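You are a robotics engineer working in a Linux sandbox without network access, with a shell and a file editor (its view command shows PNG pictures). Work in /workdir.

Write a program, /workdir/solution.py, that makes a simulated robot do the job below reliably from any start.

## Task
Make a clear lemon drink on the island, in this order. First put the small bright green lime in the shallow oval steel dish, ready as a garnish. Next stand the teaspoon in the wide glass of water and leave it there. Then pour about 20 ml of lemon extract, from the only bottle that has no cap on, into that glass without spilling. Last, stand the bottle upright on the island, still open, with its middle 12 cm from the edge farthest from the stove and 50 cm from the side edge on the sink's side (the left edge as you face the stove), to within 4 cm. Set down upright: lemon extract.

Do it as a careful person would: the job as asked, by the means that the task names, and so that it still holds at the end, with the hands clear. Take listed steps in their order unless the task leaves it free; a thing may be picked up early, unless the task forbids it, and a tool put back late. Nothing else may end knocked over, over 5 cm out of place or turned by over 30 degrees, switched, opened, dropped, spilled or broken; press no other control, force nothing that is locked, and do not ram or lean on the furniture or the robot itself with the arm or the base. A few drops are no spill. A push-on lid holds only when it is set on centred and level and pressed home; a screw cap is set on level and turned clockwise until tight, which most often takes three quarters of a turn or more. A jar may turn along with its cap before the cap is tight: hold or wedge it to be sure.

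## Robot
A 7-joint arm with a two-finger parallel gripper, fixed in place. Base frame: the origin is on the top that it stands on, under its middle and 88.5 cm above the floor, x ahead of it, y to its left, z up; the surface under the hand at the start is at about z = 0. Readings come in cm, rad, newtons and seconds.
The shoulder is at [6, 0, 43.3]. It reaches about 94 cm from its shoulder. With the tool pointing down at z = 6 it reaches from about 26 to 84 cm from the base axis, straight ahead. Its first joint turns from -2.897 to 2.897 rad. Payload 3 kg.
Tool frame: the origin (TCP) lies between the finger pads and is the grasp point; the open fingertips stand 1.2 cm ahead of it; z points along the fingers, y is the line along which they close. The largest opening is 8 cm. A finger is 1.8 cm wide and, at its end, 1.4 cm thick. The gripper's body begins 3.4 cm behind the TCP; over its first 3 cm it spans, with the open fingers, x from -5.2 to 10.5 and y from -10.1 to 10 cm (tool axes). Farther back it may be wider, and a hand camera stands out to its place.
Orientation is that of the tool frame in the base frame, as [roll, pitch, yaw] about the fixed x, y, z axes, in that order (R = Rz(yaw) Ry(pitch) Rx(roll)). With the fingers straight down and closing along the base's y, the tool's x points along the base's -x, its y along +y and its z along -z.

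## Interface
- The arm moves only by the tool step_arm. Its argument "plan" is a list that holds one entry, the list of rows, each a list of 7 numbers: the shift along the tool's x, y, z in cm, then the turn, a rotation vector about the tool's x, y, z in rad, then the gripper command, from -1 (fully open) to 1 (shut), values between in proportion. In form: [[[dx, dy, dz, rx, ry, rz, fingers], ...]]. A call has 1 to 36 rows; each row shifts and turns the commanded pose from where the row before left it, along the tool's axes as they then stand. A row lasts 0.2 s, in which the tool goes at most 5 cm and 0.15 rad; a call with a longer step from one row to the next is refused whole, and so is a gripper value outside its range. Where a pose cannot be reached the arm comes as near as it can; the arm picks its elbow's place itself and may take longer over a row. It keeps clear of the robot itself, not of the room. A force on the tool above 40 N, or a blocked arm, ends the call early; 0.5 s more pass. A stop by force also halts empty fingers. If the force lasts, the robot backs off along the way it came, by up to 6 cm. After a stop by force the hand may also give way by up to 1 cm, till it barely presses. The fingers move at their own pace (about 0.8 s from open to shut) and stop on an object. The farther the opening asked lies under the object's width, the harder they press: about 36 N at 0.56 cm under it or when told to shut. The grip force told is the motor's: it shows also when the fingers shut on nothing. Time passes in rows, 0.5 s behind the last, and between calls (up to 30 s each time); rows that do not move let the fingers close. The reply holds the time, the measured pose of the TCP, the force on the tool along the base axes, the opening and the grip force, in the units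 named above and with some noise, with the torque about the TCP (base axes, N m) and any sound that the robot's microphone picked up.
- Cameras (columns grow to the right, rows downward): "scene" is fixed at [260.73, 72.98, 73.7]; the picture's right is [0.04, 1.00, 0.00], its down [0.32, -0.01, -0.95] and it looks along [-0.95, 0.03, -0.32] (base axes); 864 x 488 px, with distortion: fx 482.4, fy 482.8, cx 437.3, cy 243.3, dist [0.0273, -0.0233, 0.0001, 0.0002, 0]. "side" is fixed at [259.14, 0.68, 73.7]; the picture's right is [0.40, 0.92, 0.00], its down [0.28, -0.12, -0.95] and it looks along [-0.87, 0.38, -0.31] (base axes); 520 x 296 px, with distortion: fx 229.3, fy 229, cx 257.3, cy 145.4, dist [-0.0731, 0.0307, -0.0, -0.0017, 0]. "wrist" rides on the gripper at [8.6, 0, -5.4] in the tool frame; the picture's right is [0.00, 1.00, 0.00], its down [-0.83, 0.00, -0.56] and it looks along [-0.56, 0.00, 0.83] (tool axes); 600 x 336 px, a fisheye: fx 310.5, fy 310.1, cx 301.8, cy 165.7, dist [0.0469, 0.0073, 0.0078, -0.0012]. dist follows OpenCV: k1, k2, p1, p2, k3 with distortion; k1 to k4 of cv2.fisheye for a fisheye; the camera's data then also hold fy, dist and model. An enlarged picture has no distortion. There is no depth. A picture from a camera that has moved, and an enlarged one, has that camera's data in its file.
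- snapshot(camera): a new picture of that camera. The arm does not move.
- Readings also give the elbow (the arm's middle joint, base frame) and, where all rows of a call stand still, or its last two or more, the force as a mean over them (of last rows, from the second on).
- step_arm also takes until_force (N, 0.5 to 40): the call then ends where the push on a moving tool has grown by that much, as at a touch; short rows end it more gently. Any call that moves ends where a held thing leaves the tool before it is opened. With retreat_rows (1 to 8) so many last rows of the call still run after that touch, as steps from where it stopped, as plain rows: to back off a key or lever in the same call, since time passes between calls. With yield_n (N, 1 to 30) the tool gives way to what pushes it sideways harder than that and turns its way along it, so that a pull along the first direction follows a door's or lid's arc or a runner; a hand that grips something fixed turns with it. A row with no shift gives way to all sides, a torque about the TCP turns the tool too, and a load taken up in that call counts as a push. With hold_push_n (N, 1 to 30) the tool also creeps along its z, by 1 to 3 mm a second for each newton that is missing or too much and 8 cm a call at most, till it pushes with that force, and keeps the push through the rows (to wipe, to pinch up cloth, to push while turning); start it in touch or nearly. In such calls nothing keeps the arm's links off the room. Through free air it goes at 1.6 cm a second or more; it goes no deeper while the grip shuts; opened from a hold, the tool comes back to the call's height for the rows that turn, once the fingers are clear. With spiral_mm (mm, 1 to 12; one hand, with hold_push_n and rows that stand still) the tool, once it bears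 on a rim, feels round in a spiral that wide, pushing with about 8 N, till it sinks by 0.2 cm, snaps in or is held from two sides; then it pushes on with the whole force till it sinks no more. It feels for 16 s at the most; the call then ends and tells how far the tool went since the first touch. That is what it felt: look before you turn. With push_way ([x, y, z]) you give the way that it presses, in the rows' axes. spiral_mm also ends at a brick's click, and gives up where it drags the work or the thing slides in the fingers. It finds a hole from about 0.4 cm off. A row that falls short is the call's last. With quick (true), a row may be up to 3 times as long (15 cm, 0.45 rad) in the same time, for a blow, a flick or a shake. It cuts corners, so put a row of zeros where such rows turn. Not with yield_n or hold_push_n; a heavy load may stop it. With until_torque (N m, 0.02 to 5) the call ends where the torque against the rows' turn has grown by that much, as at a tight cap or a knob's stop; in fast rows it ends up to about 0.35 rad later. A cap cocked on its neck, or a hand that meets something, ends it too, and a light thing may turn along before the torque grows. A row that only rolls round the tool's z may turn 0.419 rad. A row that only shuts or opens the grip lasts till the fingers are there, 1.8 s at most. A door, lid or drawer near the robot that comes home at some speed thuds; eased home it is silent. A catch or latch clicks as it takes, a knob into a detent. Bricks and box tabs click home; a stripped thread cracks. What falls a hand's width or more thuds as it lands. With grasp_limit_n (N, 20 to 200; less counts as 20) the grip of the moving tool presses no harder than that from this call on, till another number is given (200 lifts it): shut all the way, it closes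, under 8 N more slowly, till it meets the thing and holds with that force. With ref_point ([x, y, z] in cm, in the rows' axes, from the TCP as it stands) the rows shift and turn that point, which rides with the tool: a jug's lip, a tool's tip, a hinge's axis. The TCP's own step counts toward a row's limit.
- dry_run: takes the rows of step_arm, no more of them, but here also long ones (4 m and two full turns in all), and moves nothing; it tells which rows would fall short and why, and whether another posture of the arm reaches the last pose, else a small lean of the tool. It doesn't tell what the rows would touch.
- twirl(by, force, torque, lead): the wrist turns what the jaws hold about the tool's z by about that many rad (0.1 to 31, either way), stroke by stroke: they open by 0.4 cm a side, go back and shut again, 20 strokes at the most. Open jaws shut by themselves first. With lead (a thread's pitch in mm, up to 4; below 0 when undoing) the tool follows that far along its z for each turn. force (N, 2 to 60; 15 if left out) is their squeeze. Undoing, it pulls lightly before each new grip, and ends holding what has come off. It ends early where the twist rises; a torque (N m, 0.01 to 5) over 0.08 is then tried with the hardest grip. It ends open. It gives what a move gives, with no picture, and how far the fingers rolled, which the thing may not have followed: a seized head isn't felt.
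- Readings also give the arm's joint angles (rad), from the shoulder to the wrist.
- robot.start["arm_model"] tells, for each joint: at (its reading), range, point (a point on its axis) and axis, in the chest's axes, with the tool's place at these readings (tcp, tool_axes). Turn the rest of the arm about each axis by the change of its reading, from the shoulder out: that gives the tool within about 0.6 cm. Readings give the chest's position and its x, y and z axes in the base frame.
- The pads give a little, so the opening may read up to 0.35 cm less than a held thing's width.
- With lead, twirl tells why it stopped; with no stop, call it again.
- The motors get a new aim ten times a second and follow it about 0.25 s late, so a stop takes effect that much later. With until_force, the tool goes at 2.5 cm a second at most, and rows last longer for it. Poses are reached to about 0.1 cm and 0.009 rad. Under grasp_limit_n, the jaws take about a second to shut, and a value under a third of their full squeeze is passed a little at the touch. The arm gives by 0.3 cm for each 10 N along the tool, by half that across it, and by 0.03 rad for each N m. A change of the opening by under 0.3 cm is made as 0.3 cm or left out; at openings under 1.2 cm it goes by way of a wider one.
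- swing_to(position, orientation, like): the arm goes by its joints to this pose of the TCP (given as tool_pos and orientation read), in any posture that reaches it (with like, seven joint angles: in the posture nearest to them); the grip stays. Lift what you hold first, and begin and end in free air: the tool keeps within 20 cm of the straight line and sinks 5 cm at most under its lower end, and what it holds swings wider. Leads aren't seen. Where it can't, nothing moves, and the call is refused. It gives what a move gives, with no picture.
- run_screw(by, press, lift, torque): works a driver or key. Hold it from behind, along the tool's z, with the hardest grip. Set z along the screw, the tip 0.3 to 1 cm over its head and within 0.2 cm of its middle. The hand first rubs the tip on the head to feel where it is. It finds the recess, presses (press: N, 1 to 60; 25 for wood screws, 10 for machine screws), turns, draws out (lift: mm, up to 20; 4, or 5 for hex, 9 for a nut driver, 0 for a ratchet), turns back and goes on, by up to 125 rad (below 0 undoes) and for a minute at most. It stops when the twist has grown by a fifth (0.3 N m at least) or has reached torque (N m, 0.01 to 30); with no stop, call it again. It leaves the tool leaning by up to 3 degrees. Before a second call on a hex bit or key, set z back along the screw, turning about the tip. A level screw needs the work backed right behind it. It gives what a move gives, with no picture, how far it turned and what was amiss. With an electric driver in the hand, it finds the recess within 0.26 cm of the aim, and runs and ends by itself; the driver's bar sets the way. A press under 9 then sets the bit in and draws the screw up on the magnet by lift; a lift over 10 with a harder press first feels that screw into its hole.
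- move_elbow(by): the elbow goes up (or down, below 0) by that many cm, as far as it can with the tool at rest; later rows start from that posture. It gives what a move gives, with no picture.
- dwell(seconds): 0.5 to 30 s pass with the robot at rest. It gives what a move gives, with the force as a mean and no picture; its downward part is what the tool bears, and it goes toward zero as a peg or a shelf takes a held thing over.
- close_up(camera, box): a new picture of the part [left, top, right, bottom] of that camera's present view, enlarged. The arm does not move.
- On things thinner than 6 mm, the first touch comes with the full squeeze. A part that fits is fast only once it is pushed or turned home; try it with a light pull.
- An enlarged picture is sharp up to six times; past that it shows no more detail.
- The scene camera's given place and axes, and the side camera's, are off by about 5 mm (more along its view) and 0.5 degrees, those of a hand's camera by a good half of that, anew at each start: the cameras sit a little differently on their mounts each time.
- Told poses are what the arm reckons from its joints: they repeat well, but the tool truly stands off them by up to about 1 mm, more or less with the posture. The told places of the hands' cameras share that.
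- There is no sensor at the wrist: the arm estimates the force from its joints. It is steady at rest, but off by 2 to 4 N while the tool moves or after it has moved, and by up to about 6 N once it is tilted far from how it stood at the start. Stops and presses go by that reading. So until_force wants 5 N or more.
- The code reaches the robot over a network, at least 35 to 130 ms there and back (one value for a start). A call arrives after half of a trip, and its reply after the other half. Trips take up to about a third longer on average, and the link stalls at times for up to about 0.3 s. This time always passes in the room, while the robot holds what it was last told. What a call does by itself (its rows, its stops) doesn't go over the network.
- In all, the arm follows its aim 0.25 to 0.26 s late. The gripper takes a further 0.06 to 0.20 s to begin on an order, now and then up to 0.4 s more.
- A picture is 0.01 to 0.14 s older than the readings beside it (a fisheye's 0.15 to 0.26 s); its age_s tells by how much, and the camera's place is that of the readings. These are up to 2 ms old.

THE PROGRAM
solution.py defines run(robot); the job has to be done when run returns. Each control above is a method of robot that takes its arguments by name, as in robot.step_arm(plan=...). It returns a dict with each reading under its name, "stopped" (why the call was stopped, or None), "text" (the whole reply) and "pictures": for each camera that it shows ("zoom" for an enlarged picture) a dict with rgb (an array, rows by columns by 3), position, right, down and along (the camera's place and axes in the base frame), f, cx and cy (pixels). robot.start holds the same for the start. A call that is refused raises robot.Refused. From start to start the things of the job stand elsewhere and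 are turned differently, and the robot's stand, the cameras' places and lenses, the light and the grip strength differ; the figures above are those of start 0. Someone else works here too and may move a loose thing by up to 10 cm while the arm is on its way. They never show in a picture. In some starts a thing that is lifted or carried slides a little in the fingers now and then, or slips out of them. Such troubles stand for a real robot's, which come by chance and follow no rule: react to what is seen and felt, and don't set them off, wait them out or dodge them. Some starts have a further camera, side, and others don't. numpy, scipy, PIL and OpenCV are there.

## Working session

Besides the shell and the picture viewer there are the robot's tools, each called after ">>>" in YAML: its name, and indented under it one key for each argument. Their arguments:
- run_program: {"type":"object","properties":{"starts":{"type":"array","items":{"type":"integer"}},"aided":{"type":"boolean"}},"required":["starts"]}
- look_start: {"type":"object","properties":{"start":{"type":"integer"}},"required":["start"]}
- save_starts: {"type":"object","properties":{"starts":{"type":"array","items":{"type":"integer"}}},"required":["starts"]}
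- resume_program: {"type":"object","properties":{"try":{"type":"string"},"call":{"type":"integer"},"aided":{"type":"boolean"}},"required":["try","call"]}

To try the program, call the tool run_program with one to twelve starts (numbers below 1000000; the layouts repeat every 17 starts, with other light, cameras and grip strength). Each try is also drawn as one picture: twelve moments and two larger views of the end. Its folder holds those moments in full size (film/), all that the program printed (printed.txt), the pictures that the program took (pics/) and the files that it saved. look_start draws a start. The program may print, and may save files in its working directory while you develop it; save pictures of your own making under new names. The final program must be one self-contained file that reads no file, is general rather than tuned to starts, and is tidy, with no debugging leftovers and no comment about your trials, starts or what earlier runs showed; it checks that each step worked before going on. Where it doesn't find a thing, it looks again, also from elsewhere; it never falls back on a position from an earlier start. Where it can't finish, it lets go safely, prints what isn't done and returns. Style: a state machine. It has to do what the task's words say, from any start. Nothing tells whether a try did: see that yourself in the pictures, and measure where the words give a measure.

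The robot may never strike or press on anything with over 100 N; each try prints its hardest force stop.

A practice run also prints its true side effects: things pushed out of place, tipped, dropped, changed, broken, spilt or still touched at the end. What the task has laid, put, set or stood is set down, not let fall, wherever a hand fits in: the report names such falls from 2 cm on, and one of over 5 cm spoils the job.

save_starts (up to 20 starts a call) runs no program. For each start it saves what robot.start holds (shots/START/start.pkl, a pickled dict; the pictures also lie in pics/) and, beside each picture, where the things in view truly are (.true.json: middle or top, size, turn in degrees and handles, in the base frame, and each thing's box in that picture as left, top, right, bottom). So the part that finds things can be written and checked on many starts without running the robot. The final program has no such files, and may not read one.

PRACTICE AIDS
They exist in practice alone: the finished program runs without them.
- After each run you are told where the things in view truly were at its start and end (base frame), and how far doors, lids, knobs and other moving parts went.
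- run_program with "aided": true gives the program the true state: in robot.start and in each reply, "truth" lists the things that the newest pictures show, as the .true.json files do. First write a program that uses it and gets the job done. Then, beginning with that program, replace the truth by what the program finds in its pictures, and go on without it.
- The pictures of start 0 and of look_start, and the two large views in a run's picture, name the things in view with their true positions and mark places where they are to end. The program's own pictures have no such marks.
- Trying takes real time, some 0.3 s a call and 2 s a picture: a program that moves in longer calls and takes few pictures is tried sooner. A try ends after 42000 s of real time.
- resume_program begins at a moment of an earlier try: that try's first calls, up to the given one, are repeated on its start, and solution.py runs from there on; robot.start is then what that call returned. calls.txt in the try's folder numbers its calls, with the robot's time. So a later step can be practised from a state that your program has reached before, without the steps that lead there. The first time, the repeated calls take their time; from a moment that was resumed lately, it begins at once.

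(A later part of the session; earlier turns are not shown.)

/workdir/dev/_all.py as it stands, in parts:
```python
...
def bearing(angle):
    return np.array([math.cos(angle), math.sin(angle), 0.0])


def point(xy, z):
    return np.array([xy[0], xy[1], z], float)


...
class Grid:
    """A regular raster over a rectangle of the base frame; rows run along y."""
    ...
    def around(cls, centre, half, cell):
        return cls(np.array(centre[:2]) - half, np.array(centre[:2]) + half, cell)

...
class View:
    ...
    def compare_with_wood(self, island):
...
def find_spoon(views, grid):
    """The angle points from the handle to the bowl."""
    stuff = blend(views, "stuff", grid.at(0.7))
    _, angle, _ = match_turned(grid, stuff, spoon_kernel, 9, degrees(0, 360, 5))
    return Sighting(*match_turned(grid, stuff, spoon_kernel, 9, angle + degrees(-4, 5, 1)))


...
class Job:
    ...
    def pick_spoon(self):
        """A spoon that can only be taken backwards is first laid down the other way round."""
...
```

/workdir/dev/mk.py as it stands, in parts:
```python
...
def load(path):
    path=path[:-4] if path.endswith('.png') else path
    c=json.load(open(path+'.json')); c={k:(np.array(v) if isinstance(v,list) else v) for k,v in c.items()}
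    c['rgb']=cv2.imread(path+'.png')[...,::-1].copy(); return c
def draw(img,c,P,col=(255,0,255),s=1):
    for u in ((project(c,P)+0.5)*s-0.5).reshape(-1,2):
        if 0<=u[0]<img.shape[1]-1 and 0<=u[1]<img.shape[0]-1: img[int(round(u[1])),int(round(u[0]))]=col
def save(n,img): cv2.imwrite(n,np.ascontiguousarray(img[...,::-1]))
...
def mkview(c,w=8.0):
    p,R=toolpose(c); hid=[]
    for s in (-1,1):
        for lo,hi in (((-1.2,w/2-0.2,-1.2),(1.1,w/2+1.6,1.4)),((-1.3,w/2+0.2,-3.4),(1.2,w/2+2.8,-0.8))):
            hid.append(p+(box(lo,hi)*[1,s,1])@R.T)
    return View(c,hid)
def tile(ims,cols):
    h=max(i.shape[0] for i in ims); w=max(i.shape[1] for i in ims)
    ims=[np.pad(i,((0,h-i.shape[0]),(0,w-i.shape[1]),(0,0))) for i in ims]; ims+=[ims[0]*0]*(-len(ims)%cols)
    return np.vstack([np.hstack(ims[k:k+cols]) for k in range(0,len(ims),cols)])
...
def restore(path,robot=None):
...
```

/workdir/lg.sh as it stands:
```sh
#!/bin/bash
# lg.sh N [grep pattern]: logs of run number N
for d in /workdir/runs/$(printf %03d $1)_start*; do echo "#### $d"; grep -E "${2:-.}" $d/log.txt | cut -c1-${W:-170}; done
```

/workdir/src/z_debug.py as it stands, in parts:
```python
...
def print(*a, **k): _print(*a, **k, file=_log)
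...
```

```bash
cd /workdir; F='^   \(lime\|dish\|glass\|bottle\|standing\|corner\) '; for s in 38 46; do cut -c1-170 runs/013_start$s/log.txt | grep -v "$F" | sed -n '/== pick_spoon/,$p' | head -32; grep -E '^[a-z_]+: ' runs/013_start$s/log.txt | sort | uniq -c; done; for d in runs/013_*; do echo $d $(grep poured $d/log.txt | awk '{print $2":"$6}'); done;  W=150 ./lg.sh 13 '^[a-z_]+: ' | uniq
```

```text
== pick_spoon call 66 t=92.8
   plan of 10 cpu 0.0: cost 0.22 gap 2.6 head 0 pitch 58 z 9 twist 0 legs 3 detail [58.  0.]
   sight #72 spoon [ 48.08 -35.52] a1 s0.81 err [0.68 0.38] 1 shift 2.10
   plan of 10 cpu 0.0: cost 0.41 gap 2.2 head 1 pitch 58 z 9 twist 0 legs 3 detail [58.  0.]
   sight #76 spoon [ 48.08 -35.52] a0 s0.79 err [0.68 0.38] 0 shift 0.10
   sight #79 spoon [ 47.96 -35.64] a1 s0.82 err [0.56 0.26] 1 shift 0.27
   feel short 0.44 at [ 44.52 -35.69   1.53]
      [call 85 step_arm stopped: stopped in row 5: the held thing left the tool; the commanded pose is now the measured one at [44.44, -35.62, 5.46] F [-0.2, -1.2, -1.8]]
pick_spoon: the spoon slipped out of the fingers
== clear_hand call 85 t=119.9
== survey call 87 t=122.2
      [TRUTH t=130.5 spoon: [47.4, -35.9, 0.7] -> [46.9, -35.8, 0.7] yaw 1.0 tilt 18]
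   spoon [ 46.  -36.4] a1 s0.87 err [-0.9 -0.6] 0
== pick_spoon call 125 t=161.5
   plan of 10 cpu 0.0: cost 0.45 gap 2.1 head 1 pitch 58 z 9 twist 0 legs 3 detail [58.  0.]
   sight #130 spoon [ 47.56 -35.44] a1 s0.82 err [0.66 0.36] 0 shift 1.83
   plan of 10 cpu 0.1: cost 0.74 gap 1.5 head 1 pitch 58 z 9 twist 0 legs 3 detail [58.  0.]
   sight #134 spoon [ 47.56 -35.44] a1 s0.79 err [0.66 0.36] 0 shift 0.00
   sight #137 spoon [ 47.44 -35.56] a-1 s0.79 err [0.54 0.24] -2 shift 0.38
   feel short 0.43 at [ 43.99 -35.56   1.52]
   gripped 0.62 [ 2.14 -0.    3.13]
== place_spoon call 143 t=197.3
   plan of 3024 cpu 0.5: cost 3.35 gap 3.6 head -15 pitch 50 z 19 twist -14 legs 3 detail 345.0
      [call 145 step_arm stopped: stopped in row 10: the held thing left the tool; the commanded pose is now the measured on at [23.23, -45.54, 15.91] F [0.4, -1.9, -1.4]
      [ heard: thud ]
place_spoon: the spoon slipped out of the fingers
== clear_hand call 145 t=200.3
== survey call 147 t=202.7
      [TRUTH t=209.8 spoon: [46.9, -35.8, 0.7] -> [30.5, -40.5, 0.7] yaw 35.0 tilt 13]
   spoon [ 29.6 -41.2] a35 s0.82 err [-0.9 -0.7] 0
== pick_spoon call 185 t=242.0
   plan of 10 cpu 0.0: cost 0.00 gap 3.4 head 35 pitch 58 z 9 twist 0 legs 3 detail [58.  0.]
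      9 pick_spoon: the spoon does not show where it was
      2 pick_spoon: the spoon slipped out of the fingers
      1 place_spoon: the spoon slipped out of the fingers
== pick_spoon call 66 t=95.2
   plan of 10 cpu 0.0: cost 14.65 gap 0.6 head -13 pitch 60 z 9 twist 0 legs 3 detail [60. 57.]
   sight #72 spoon [ 68.07 -34.65] a166 s0.76 err [ 0.47 -0.05] -1 shift 1.13
   sight #75 spoon [ 69.39 -35.01] a166 s0.70 err [ 1.79 -0.41] -1 shift 1.37
   plan: none 10
pick_spoon: no clear way to take the spoon
== clear_hand call 76 t=114.2
== survey call 76 t=114.2
   spoon [ 67.11 -34.29] a167 s0.76 err [-0.49  0.31] 0
== pick_spoon call 113 t=153.0
   plan of 10 cpu 0.0: cost 14.65 gap 0.6 head -13 pitch 60 z 9 twist 0 legs 3 detail [60. 57.]
   sight #118 spoon [ 68.07 -34.65] a166 s0.77 err [ 0.47 -0.05] -1 shift 1.13
   sight #121 spoon [ 69.51 -35.01] a166 s0.68 err [ 1.91 -0.41] -1 shift 1.48
   plan: none 10
pick_spoon: no clear way to take the spoon
== clear_hand call 122 t=177.9
== survey call 122 t=177.9
   spoon [ 67.31 -34.29] a167 s0.73 err [-0.29  0.31] 0
== pick_spoon call 159 t=215.1
   plan of 10 cpu 0.0: cost 19.40 gap 0.4 head -13 pitch 60 z 9 twist 0 legs 3 detail [60. 57.]
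   sight #164 spoon [ 68.15 -34.65] a166 s0.77 err [ 0.55 -0.05] -1 shift 1.02
   sight #167 spoon [ 69.59 -35.13] a168 s0.69 err [ 1.99 -0.53] 1 shift 1.73
   plan: none 10
pick_spoon: no clear way to take the spoon
== clear_hand call 168 t=241.3
== survey call 168 t=241.3
   spoon [ 67.31 -34.49] a167 s0.74 err [-0.29  0.11] 0
== pick_spoon call 205 t=280.5
   plan of 10 cpu 0.0: cost 19.40 gap 0.4 head -13 pitch 60 z 9 twist 0 legs 3 detail [60. 57.]
   sight #210 spoon [ 68.15 -34.73] a166 s0.78 err [ 0.55 -0.13] -1 shift 0.98
   sight #213 spoon [ 69.47 -35.09] a168 s0.69 err [ 1.87 -0.49] 1 shift 1.58
   plan: none 10
     12 pick_spoon: no clear way to take the spoon
runs/013_start34 70.0:0.0 74.6:0.3 79.2:-0.1 83.8:1.9 87.9:13.5 89.4:18.3 89.8:21.5
runs/013_start35 70.0:0.0 74.6:0.4 79.2:0.6 83.8:1.0 88.3:14.2 89.7:18.6
runs/013_start36 70.0:0.0 74.6:0.4 poured: 74.6:0.4 79.2:-0.3 poured: 79.2:0.8 83.6:0.4 88.1:2.8 poured: 87.5:14.6 88.8:14.9 90.4:15.6 91.4:14.7 93.1:17.9 93.5:17.8 94.5:20.6
runs/013_start37 70.0:0.0 74.6:0.3 79.2:-0.4 83.8:0.1 88.3:6.1 91.5:14.3 92.8:17.7 93.3:19.0
runs/013_start38
runs/013_start39 70.0:0.0 74.6:-0.2 79.2:0.0 83.8:1.1 88.1:12.2 89.9:18.4 90.2:21.5
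runs/013_start42 70.0:0.0 74.6:-1.3 79.2:-1.1 83.8:-0.4 88.3:12.9 90.0:19.5
runs/013_start44 70.0:0.0 74.6:0.2 79.2:0.3 83.8:-0.2 88.3:7.0 91.3:17.1 92.0:19.4
runs/013_start46
runs/013_start47 70.0:0.0 74.6:-1.0 79.2:-0.3 83.8:4.0 87.4:15.0 88.6:17.2 89.2:20.4
#### /workdir/runs/013_start34
#### /workdir/runs/013_start35
#### /workdir/runs/013_start36
#### /workdir/runs/013_start37
#### /workdir/runs/013_start38
pick_spoon: the spoon slipped out of the fingers
place_spoon: the spoon slipped out of the fingers
pick_spoon: the spoon slipped out of the fingers
pick_spoon: the spoon does not show where it was
#### /workdir/runs/013_start39
pick_spoon: the spoon slipped out of the fingers
#### /workdir/runs/013_start42
#### /workdir/runs/013_start44
#### /workdir/runs/013_start46
pick_spoon: no clear way to take the spoon
#### /workdir/runs/013_start47
```

```bash
cd /workdir && F='^   \(lime\|dish\|glass\|bottle\|standing\|corner\) '; cut -c1-170 runs/013_start38/log.txt | grep -v "$F" | sed -n '/== pick_spoon call 185/,$p' | head -24; grep "held.*bottle\|poured" runs/013_start36/log.txt; grep -A8 "== pick_spoon" runs/013_start39/log.txt | cut -c1-170 | head -12; ls runs/013_start38/pics | tail -8; ls runs/013_start46/pics | sed -n '28,44p'
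```

```text
== pick_spoon call 185 t=242.0
   plan of 10 cpu 0.0: cost 0.00 gap 3.4 head 35 pitch 58 z 9 twist 0 legs 3 detail [58.  0.]
   sight #190 spoon [ 30.8  -39.76] a35 s0.77 err [0.3  0.74] 0 shift 1.87
   plan of 10 cpu 0.0: cost 0.00 gap 3.5 head 35 pitch 58 z 9 twist 0 legs 3 detail [58.  0.]
   sight #194 spoon [ 30.92 -39.76] a36 s0.70 err [0.42 0.74] 1 shift 0.22
   sight #197 spoon [ 30.92 -40.  ] a36 s0.88 err [0.42 0.5 ] 1 shift 0.24
   feel short 0.43 at [ 28.12 -42.13   1.52]
      [call 203 step_arm stopped: stopped in row 5: the held thing left the tool; the commanded pose is now the measured one at [28.18, -42.1, 5.53] F [-0.6, 0.4, -0.3]]
pick_spoon: the spoon slipped out of the fingers
== clear_hand call 203 t=275.2
== survey call 205 t=277.6
      [TRUTH t=285.2 spoon: [30.5, -40.5, 0.7] -> [30.4, -41.3, 0.7] yaw 34.0 tilt 18]
   spoon [ 29.4 -41.8] a33 s0.77 err [-1.  -0.5] -1
== pick_spoon call 243 t=316.2
   plan of 10 cpu 0.1: cost 0.00 gap 3.1 head 33 pitch 58 z 9 twist 0 legs 3 detail [58.  0.]
pick_spoon: the spoon does not show where it was
== clear_hand call 248 t=331.2
== survey call 248 t=331.2
   spoon [ 29.4 -41.8] a33 s0.74 err [-1.  -0.5] -1
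== pick_spoon call 285 t=370.6
   plan of 10 cpu 0.1: cost 0.00 gap 3.1 head 33 pitch 58 z 9 twist 0 legs 3 detail [58.  0.]
pick_spoon: the spoon does not show where it was
== clear_hand call 290 t=388.3
== survey call 290 t=388.3
      [held #183 t=269.6 bottle off (own axes) [ 0.33  0.03 -0.04] tilt 0 vs 0 open 4.65]
   tilt 70.0 level 6.338 poured 0.0
   tilt 74.6 level 6.350 poured 0.4
   SWAYED poured
   tilt 74.6 level 6.350 poured 0.4
   tilt 79.2 level 6.330 poured -0.3
      [held #216 t=348.1 bottle off (own axes) [ 0.78 -0.01 -0.22] tilt 57 vs 56 open 4.55]
   SWAYED poured
   tilt 79.2 level 6.360 poured 0.8
   tilt 83.6 level 6.350 poured 0.4
   tilt 88.1 level 6.412 poured 2.8
      [held #234 t=397.0 bottle off (own axes) [ 1.36  0.   -0.25] tilt 57 vs 56 open 4.53]
   SWAYED poured
   tilt 87.5 level 6.726 poured 14.6
   tilt 88.8 level 6.734 poured 14.9
   tilt 90.4 level 6.754 poured 15.6
   tilt 91.4 level 6.730 poured 14.7
   tilt 93.1 level 6.814 poured 17.9
   tilt 93.5 level 6.812 poured 17.8
   tilt 94.5 level 6.884 poured 20.6
== pick_spoon call 66 t=92.6
   plan of 10 cpu 0.1: cost 0.00 gap 3.5 head -174 pitch 58 z 9 twist 0 legs 3 detail [58.  0.]
   sight #72 spoon [ 46.44 -36.52] a186 s0.79 err [-0.46  0.18] -1 shift 0.27
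   sight #75 spoon [ 46.56 -36.52] a186 s0.80 err [-0.34  0.18] -1 shift 0.12
   feel short 0.43 at [ 50.06 -36.18   1.52]
      [call 81 step_arm stopped: stopped in row 5: the held thing left the tool; the commanded pose is now the measured one at [50.07, -36.18, 5.48] F [2.0, -0.6, -0.9]]
pick_spoon: the spoon slipped out of the fingers
== clear_hand call 81 t=115.5
== survey call 83 t=117.9
--
== pick_spoon call 121 t=155.8
   plan of 10 cpu 0.0: cost 0.00 gap 3.5 head -176 pitch 58 z 9 twist 0 legs 3 detail [58.  0.]
623_wrist.json
623_wrist.png
627_wrist.json
627_wrist.png
630_wrist.json
630_wrist.png
635_wrist.json
635_wrist.png
040_wrist.png
043_wrist.json
043_wrist.png
049_wrist.json
049_wrist.png
053_wrist.json
053_wrist.png
063_wrist.json
063_wrist.png
077_wrist.json
077_wrist.png
079_wrist.json
079_wrist.png
087_wrist.json
087_wrist.png
090_wrist.json
090_wrist.png
```

```bash
cd /workdir && cat > t37.py <<'E'
import sys; sys.path.insert(0,'dev')
from mk import *
def lowviews(run):
    return [f[:-5] for f in sorted(glob.glob(f'runs/{run}/pics/*wrist.json'))[1:] if abs(json.load(open(f))['position'][2]-45)>0.4]
ims=[]
for run,ks,xy in (('013_start38',[-1],(30.4,-41.3)),('013_start46',[-2,-1],(67.6,-34.6))):
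    j=restore(sorted(glob.glob(f'runs/{run}/state_*pick_spoon.pkl'))[-1]); L=lowviews(run)
    for k in ks:
        v=mkview(load(L[k]),3.6).compare_with_wood(j.world.island); s=find_spoon([v],Grid.around(xy,21,.12)); print(L[k],s)
        im=v.cam['rgb'].copy(); im[v.clear==0]//=2
        draw(im,v.cam,point(s.xy,.7)+np.arange(-7,7,.2)[:,None]*bearing(s.angle))
        ims+=[im,np.uint8(255*np.dstack([v.grey,v.stuff,v.stuff*0])*v.clear[...,None])]
save('v/m.png',tile(ims,2))
E
python3 t37.py
```

```text
runs/013_start38/pics/635_wrist Sighting(xy=array([ 33.4 , -21.38]), angle=6.178465552059927, score=0.6966107487678528)
runs/013_start46/pics/618_wrist Sighting(xy=array([ 68.2 , -34.72]), angle=2.8972465583105866, score=0.7578677535057068)
runs/013_start46/pics/621_wrist Sighting(xy=array([ 69.4 , -34.96]), angle=2.8972465583105866, score=0.7023723125457764)
```

View /workdir/v/m.png

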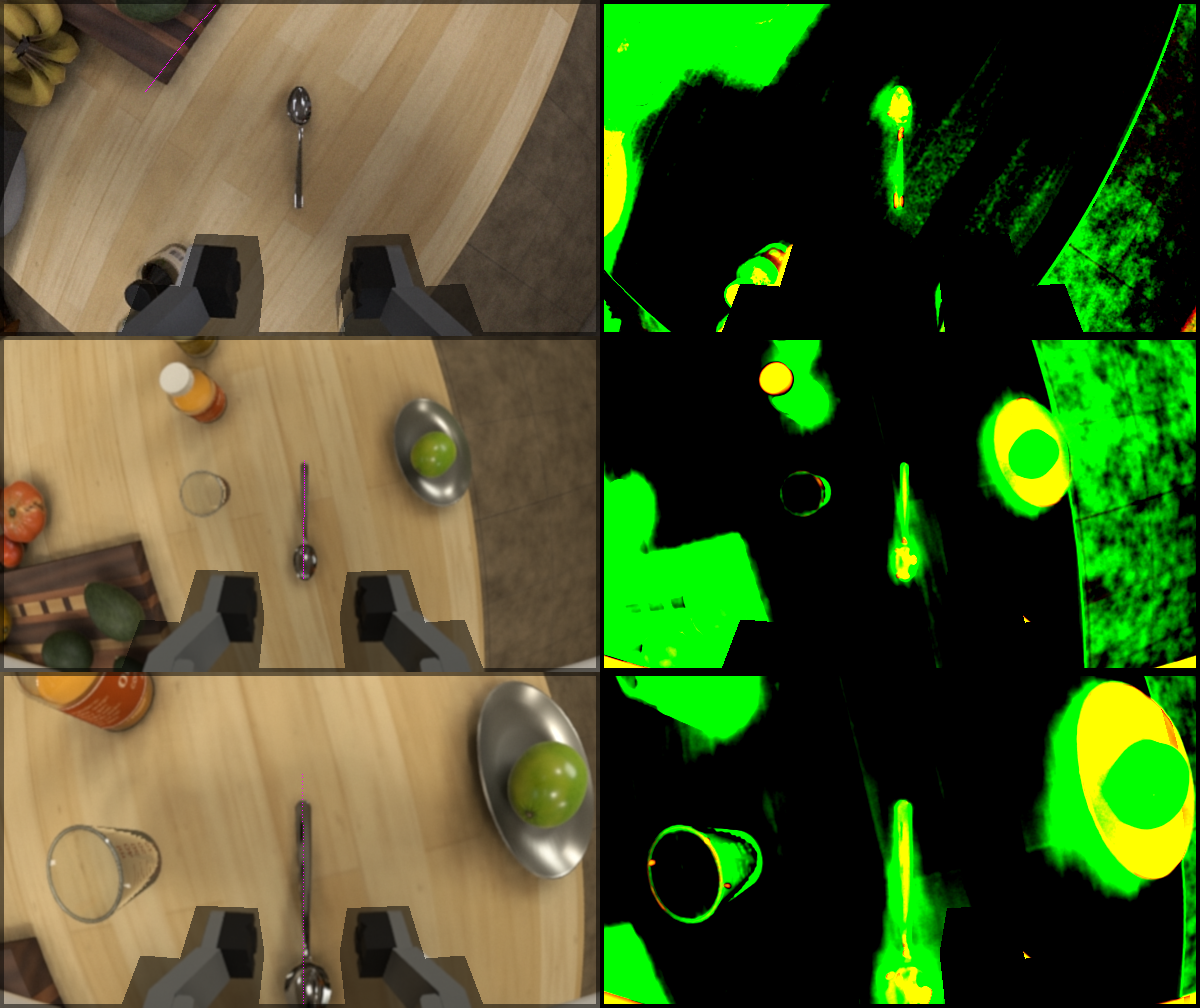

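```bash
cd /workdir && wc -l src/*.py && cat src/a_head.py src/b_arm.py
```

```text
  131 src/a_head.py
  173 src/b_arm.py
  516 src/c_see.py
  186 src/d_plan.py
  526 src/e_job.py
   94 src/z_debug.py
 1626 total
"""Makes a lemon drink: lime into the dish, spoon into the glass, 20 ml of extract, bottle set down.

Everything is found with the wrist camera. Lengths are in cm and angles in rad, in the base frame.
"""
import itertools
import math
from collections import Counter, namedtuple

import cv2
import numpy as np
from scipy import ndimage
from scipy.spatial.transform import Rotation

# What the task asks for.
DOSE_ML = 20.0
GOAL_FROM_SIDE, GOAL_FROM_FAR, GOAL_TOLERANCE = 50.0, 12.0, 4.0

# Shapes of the things.
LIME_AXES, LIME_HEIGHT = (2.95, 2.4), 4.6
DISH_AXES, DISH_HEIGHT, DISH_FLOOR = (6.7, 4.55), 1.8, 0.4
SPOON_LENGTH = 14.0
GLASS_RADIUS, GLASS_HEIGHT, GLASS_FLOOR = 3.88, 9.2, 0.9
BOTTLE_RADIUS, BOTTLE_SHOULDER, BOTTLE_HEIGHT = 2.4, 7.4, 10.7
NECK_RADIUS, NECK_START, LABEL = 1.15, 9.05, (1.6, 5.85)
CAP_RADIUS, CAP_HEIGHT = 1.45, 1.4
SMALL_GLASS_RADIUS, SMALL_GLASS_HEIGHT = 2.25, 5.6
TALLEST = 12.0

# Balls (x, y, z, radius) that cover a thing as it rests on the top; the spoon's bowl lies along x.
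BALLS = {
    "lime": np.array([(0, 0, LIME_HEIGHT / 2, 2.7)]),
    "spoon": np.array([(x, 0, z, radius) for x, z, radius in (
        (-6.3, 0.2, 0.7), (-4.8, 0.2, 0.7), (-3.2, 0.45, 0.7), (-1.6, 0.75, 0.7), (0.0, 1.0, 0.7),
        (1.6, 1.25, 0.7), (3.6, 0.8, 1.4), (5.2, 0.8, 1.4), (6.2, 0.9, 0.8))]),
    "bottle": np.array([(1.7 * math.cos(a), 1.7 * math.sin(a), 0.7, 0.8) for a in np.arange(8) * math.pi / 4]
                       + [(0, 0, z, radius) for z, radius in (
                           (2.4, 2.45), (4.5, 2.45), (6.6, 2.45), (8.3, 1.7), (9.8, 1.4))])}

# The hand, in the tool frame.
CAMERA_PLACE = np.array([8.6, 0.0, -5.4])
CAMERA_AXIS = np.array([-0.56, 0.0, 0.83])
FULL_OPENING = 8.0

UP = np.array([0.0, 0.0, 1.0])


class Trouble(Exception):
    """A step did not go as planned; the message tells how."""


# ---------------------------------------------------------------- geometry

def rotation(vector):
    return Rotation.from_rotvec(vector).as_matrix()


def rotation_vector(matrix):
    return Rotation.from_matrix(matrix).as_rotvec()


def bearing(angle):
    return np.array([math.cos(angle), math.sin(angle), 0.0])


def point(xy, z):
    return np.array([xy[0], xy[1], z], float)


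def wrap(angle):
    return (angle + math.pi) % (2 * math.pi) - math.pi


def degrees(start, stop, step):
    return np.radians(np.arange(start, stop, step))


def tool_frame(heading, pitch):
    """Fingers along the heading and pitch below level, closing level, the camera on top."""
    z = bearing(heading) * math.cos(pitch) - UP * math.sin(pitch)
    x = bearing(heading) * math.sin(pitch) + UP * math.cos(pitch)
    return np.column_stack([x, np.cross(z, x), z])


def heading_of(R):
    return math.atan2(R[1, 1], R[0, 1]) + math.pi / 2


def pitch_of(R):
    return math.atan2(-R[2, 2], R[:, 2] @ bearing(heading_of(R)))


def circle(centre, radius, z, angles):
    radius, z = np.asarray(radius)[..., None], np.asarray(z)[..., None]
    return np.stack(np.broadcast_arrays(centre[0] + radius * np.cos(angles),
                                        centre[1] + radius * np.sin(angles), z), -1)


def lattice(*axes):
    return np.stack(np.meshgrid(*axes), -1).reshape(-1, len(axes))


def box(low, high):
    return lattice(*zip(low, high))


# A straight move to place p and orientation R; twist says which way round the vertical it turns.
Leg = namedtuple("Leg", "p R twist", defaults=(0.0,))


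def sweep(start, leg, step, turn, eased=False):
    """Poses along a leg, at most step cm and turn rad apart."""
    rest = rotation_vector(rotation(-leg.twist * UP) @ leg.R @ start.R.T)
    angle = math.hypot(abs(leg.twist) + abs(rest[2]), np.linalg.norm(rest[:2]))
    count = max(np.linalg.norm(leg.p - start.p) / step, angle / turn)
    count = max(1, math.ceil(count * (1.3 if eased else 1)))
    t = np.arange(1, count + 1)[:, None] / count
    if eased:
        t = 0.4 * t + 0.6 * t * t * (3 - 2 * t)
    return start.p + t * (leg.p - start.p), rotation(t * leg.twist * UP) @ rotation(t * rest) @ start.R


def trace(start, legs, step, turn, eased=False):
    parts = [sweep(a, b, step, turn, eased) for a, b in zip([start, *legs], legs)]
    return np.concatenate([p for p, _ in parts]), np.concatenate([r for _, r in parts])


def aimed(R, target, distance):
    """The tool place from which the camera faces the target at that distance."""
    return target - R @ (CAMERA_PLACE + distance * CAMERA_AXIS)


# ---------------------------------------------------------------- the arm

class Kinematics:
    """Forward and inverse kinematics for many postures at once."""

    def __init__(self, start):
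        model, chest = start["arm_model"], np.array(start["chest position"])
        self.zero = np.array(model["at"])
        self.low, self.high = np.array(model["range"]).T
        self.points = np.array(model["point"]) + chest
        self.axes = np.array(model["axis"]) / np.linalg.norm(model["axis"], axis=1)[:, None]
        self.tcp = np.array(model["tcp"]) + chest
        self.tool = Rotation.from_matrix(np.array(model["tool_axes"]).T).as_matrix()
        self.shoulder = self.points[0]

    def forward(self, q):
        """Tool places and orientations, and each joint's point and axis."""
        R, t = np.tile(np.eye(3), (len(q), 1, 1)), np.zeros((len(q), 3))
        points, axes = [], []
        for j, (origin, axis) in enumerate(zip(self.points, self.axes)):
            points.append(R @ origin + t)
            axes.append(R @ axis)
            R = R @ rotation((q[:, j, None] - self.zero[j]) * axis)
            t = points[-1] - R @ origin
        return R @ self.tcp + t, R @ self.tool, np.stack(points, 1), np.stack(axes, 1)

    def solve(self, q, p, R, rounds, relax=0.0):
        """Postures near q for the poses, their misses in cm, and their Jacobians."""
        for done in range(rounds + 1):
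            tcp, tool, points, axes = self.forward(q)
            error = np.hstack([(p - tcp) / 30, rotation_vector(R @ tool.transpose(0, 2, 1))])
            Jt = np.concatenate([np.cross(axes, tcp[:, None] - points) / 30, axes], 2)
            J = Jt.transpose(0, 2, 1)
            if done == rounds:
                return q, 30 * np.linalg.norm(error, axis=1), J
            inverse = Jt @ np.linalg.inv(J @ Jt + 1e-3 * np.eye(6))
            wish = -relax * ((2 * q - self.low - self.high) / (self.high - self.low)) ** 5
            wish[:, 2] -= 0.5 * relax * q[:, 2]
            step = wish + (inverse @ (error[..., None] - J @ wish[..., None]))[..., 0]
            step *= np.minimum(1, 0.4 / (np.abs(step).max(1, keepdims=True) + 1e-9))
            q = np.clip(q + step, self.low, self.high)

    def too_far(self, p, R):
        """Whether the wrist of that tool pose lies beyond the stretched arm."""
        wrist, shoulder = (self.points[5] - self.tcp) @ self.tool, (self.shoulder - p) @ R
        span = np.linalg.norm(self.points[[1, 5]] - self.points[3], axis=1).sum()
        return math.hypot(math.hypot(*shoulder[:2]) - math.hypot(*wrist[:2]), shoulder[2] - wrist[2]) > span

    def strain(self, q, J):
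        """A cost for coming near a joint's limit or a singular posture."""
        margin = np.minimum(q - self.low, self.high - q).min(1)
        agility = np.linalg.svd(J, compute_uv=False)[:, -1]
        return 12 * np.maximum(0.35 - margin, 0) + 25 * np.maximum(0.2 - agility, 0)

    def natural(self, p, R):
        """An easy elbow-up posture for each pose."""
        azimuth = np.arctan2(*(p - self.shoulder).T[1::-1])
        wrists = list(itertools.product((-1.5, 0.0, 1.5), (-2.4, 0.6)))
        seeds = np.array([[a, 0.5, 0, 1.9, q5, 0.9, q7] for a in azimuth for q5, q7 in wrists])
        n = len(wrists)
        q, miss, J = self.solve(seeds, np.repeat(p, n, 0), np.repeat(R, n, 0), 30, relax=0.2)
        cost = 20 * miss + self.strain(q, J) + np.abs(q[:, 2]) + 0.2 * np.abs(q[:, 4])
        return q.reshape(-1, n, 7)[np.arange(len(p)), cost.reshape(-1, n).argmin(1)]


class Load(namedtuple("Load", "name width p R")):
    """What the hand holds: its name, its width, and its own frame within the tool frame."""

    @classmethod
    def taken(cls, name, width, tool, seen):
        """A thing on the top, centred by the fingers. Its x axis lies along the tool's heading or against it."""
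        heading = heading_of(tool.R)
        if name == "spoon" and math.cos(seen.angle - heading) < 0:
            heading += math.pi
        return cls(name, width, (point(seen.xy, 0) - tool.p) @ tool.R * [1, 0, 1], tool.R.T @ rotation(heading * UP))

    def frame(self, tool):
        return Leg(tool.p + tool.R @ self.p, tool.R @ self.R)

    @property
    def balls(self):
        balls = BALLS[self.name]
        return np.column_stack([self.p + balls[:, :3] @ self.R.T, balls[:, 3]])

    def put(self, own, place, R):
        """The tool pose that turns the thing to R and brings its own point to the place."""
        tool = R @ self.R.T
        return Leg(place - R @ own - tool @ self.p, tool)


class Arm:
    """Moves the tool and keeps the latest readings."""

    def __init__(self, robot):
        self.robot = robot
        self.kinematics = Kinematics(robot.start)
        self.grip = -1.0
        self.load = None
        self.note(robot.start)

    def note(self, reply):
        self.pose = Leg(np.array(reply["tool_pos"], float),
                        Rotation.from_euler("xyz", reply["orientation"]).as_matrix())
        self.joints = np.array(reply["joint angles"], float)
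        self.opening = reply["opening"]
        if self.load and self.opening < 0.5 * self.load.width:
            name, self.load = self.load.name, None
            raise Trouble(f"the {name} slipped out of the fingers")
        return reply

    def rows(self, places, frames):
        before = np.concatenate([[self.pose.R], frames[:-1]]).transpose(0, 2, 1)
        shifts = (before @ np.diff(places, axis=0, prepend=[self.pose.p])[..., None])[..., 0]
        return np.column_stack([shifts, rotation_vector(before @ frames),
                                np.full(len(places), self.grip)]).tolist()

    def follow(self, places, frames, **options):
        """Runs through the poses; gives the reason if the robot stops early."""
        for first in range(0, len(places), 36):
            part = slice(first, first + 36)
            reply = self.note(self.robot.step_arm(plan=[self.rows(places[part], frames[part])], **options))
            if reply["stopped"]:
                return reply["stopped"]
            if np.linalg.norm(self.pose.p - places[part][-1]) > 1.0:
                return "the arm fell short"
        return None

    def move(self, legs, pace=1.0):
        """A move through free air."""
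        stopped = self.follow(*trace(self.pose, legs, 4.2 * pace, 0.13 * pace, eased=True))
        if stopped:
            raise Trouble(stopped)

    def feel(self, leg, step):
        """A move in small steps that ends at a touch; gives how far short of the leg's end it stopped."""
        self.follow(*sweep(self.pose, leg, step, 0.02), until_force=7.0)
        return float(np.linalg.norm(self.pose.p - leg.p))

    def swing(self, leg, posture):
        angles = Rotation.from_matrix(leg.R).as_euler("xyz")
        reply = self.note(self.robot.swing_to(position=leg.p.tolist(), orientation=angles.tolist(),
                                              like=posture.tolist()))
        if reply["stopped"]:
            raise Trouble(reply["stopped"])

    def reaches(self, legs):
        """Asks the robot whether it can run the legs from where it stands."""
        for coarse in (1, 1.5, 2.5, 4, 8):
            places, frames = trace(self.pose, legs, 6.0 * coarse, 0.25 * coarse)
            if len(places) <= 36:
                break
        return "every row is in reach" in self.robot.dry_run(plan=[self.rows(places, frames)])["text"]

    def fingers(self, width, **options):
        self.grip = float(np.clip(1 - 2 * width / FULL_OPENING, -1, 1))
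        self.note(self.robot.step_arm(plan=[[[0, 0, 0, 0, 0, 0, self.grip]] * 2], **options))

    def wait(self, seconds):
        self.note(self.robot.dwell(seconds=seconds))

    def look(self, settle=0.5, at_load=False):
        """A wrist picture with the fingers masked out, and also the load unless it is to be looked at."""
        self.wait(settle)
        cam = self.robot.snapshot(camera="wrist")["pictures"]["wrist"]
        half = self.opening / 2
        hidden = [box(low, high) * [1, side, 1] for side in (-1, 1) for low, high in (
            ((-1.2, half - 0.2, -1.2), (1.1, half + 1.6, 1.4)), ((-1.3, half + 0.2, -3.4), (1.2, half + 2.8, -0.8)))]
        if self.load and not at_load:
            shell = Rotation.create_group("I").apply(np.ones(3) / math.sqrt(3))
            hidden += [ball[:3] + ball[3] * shell for ball in self.load.balls]
        return View(cam, [self.pose.p + points @ self.pose.R.T for points in hidden])
```

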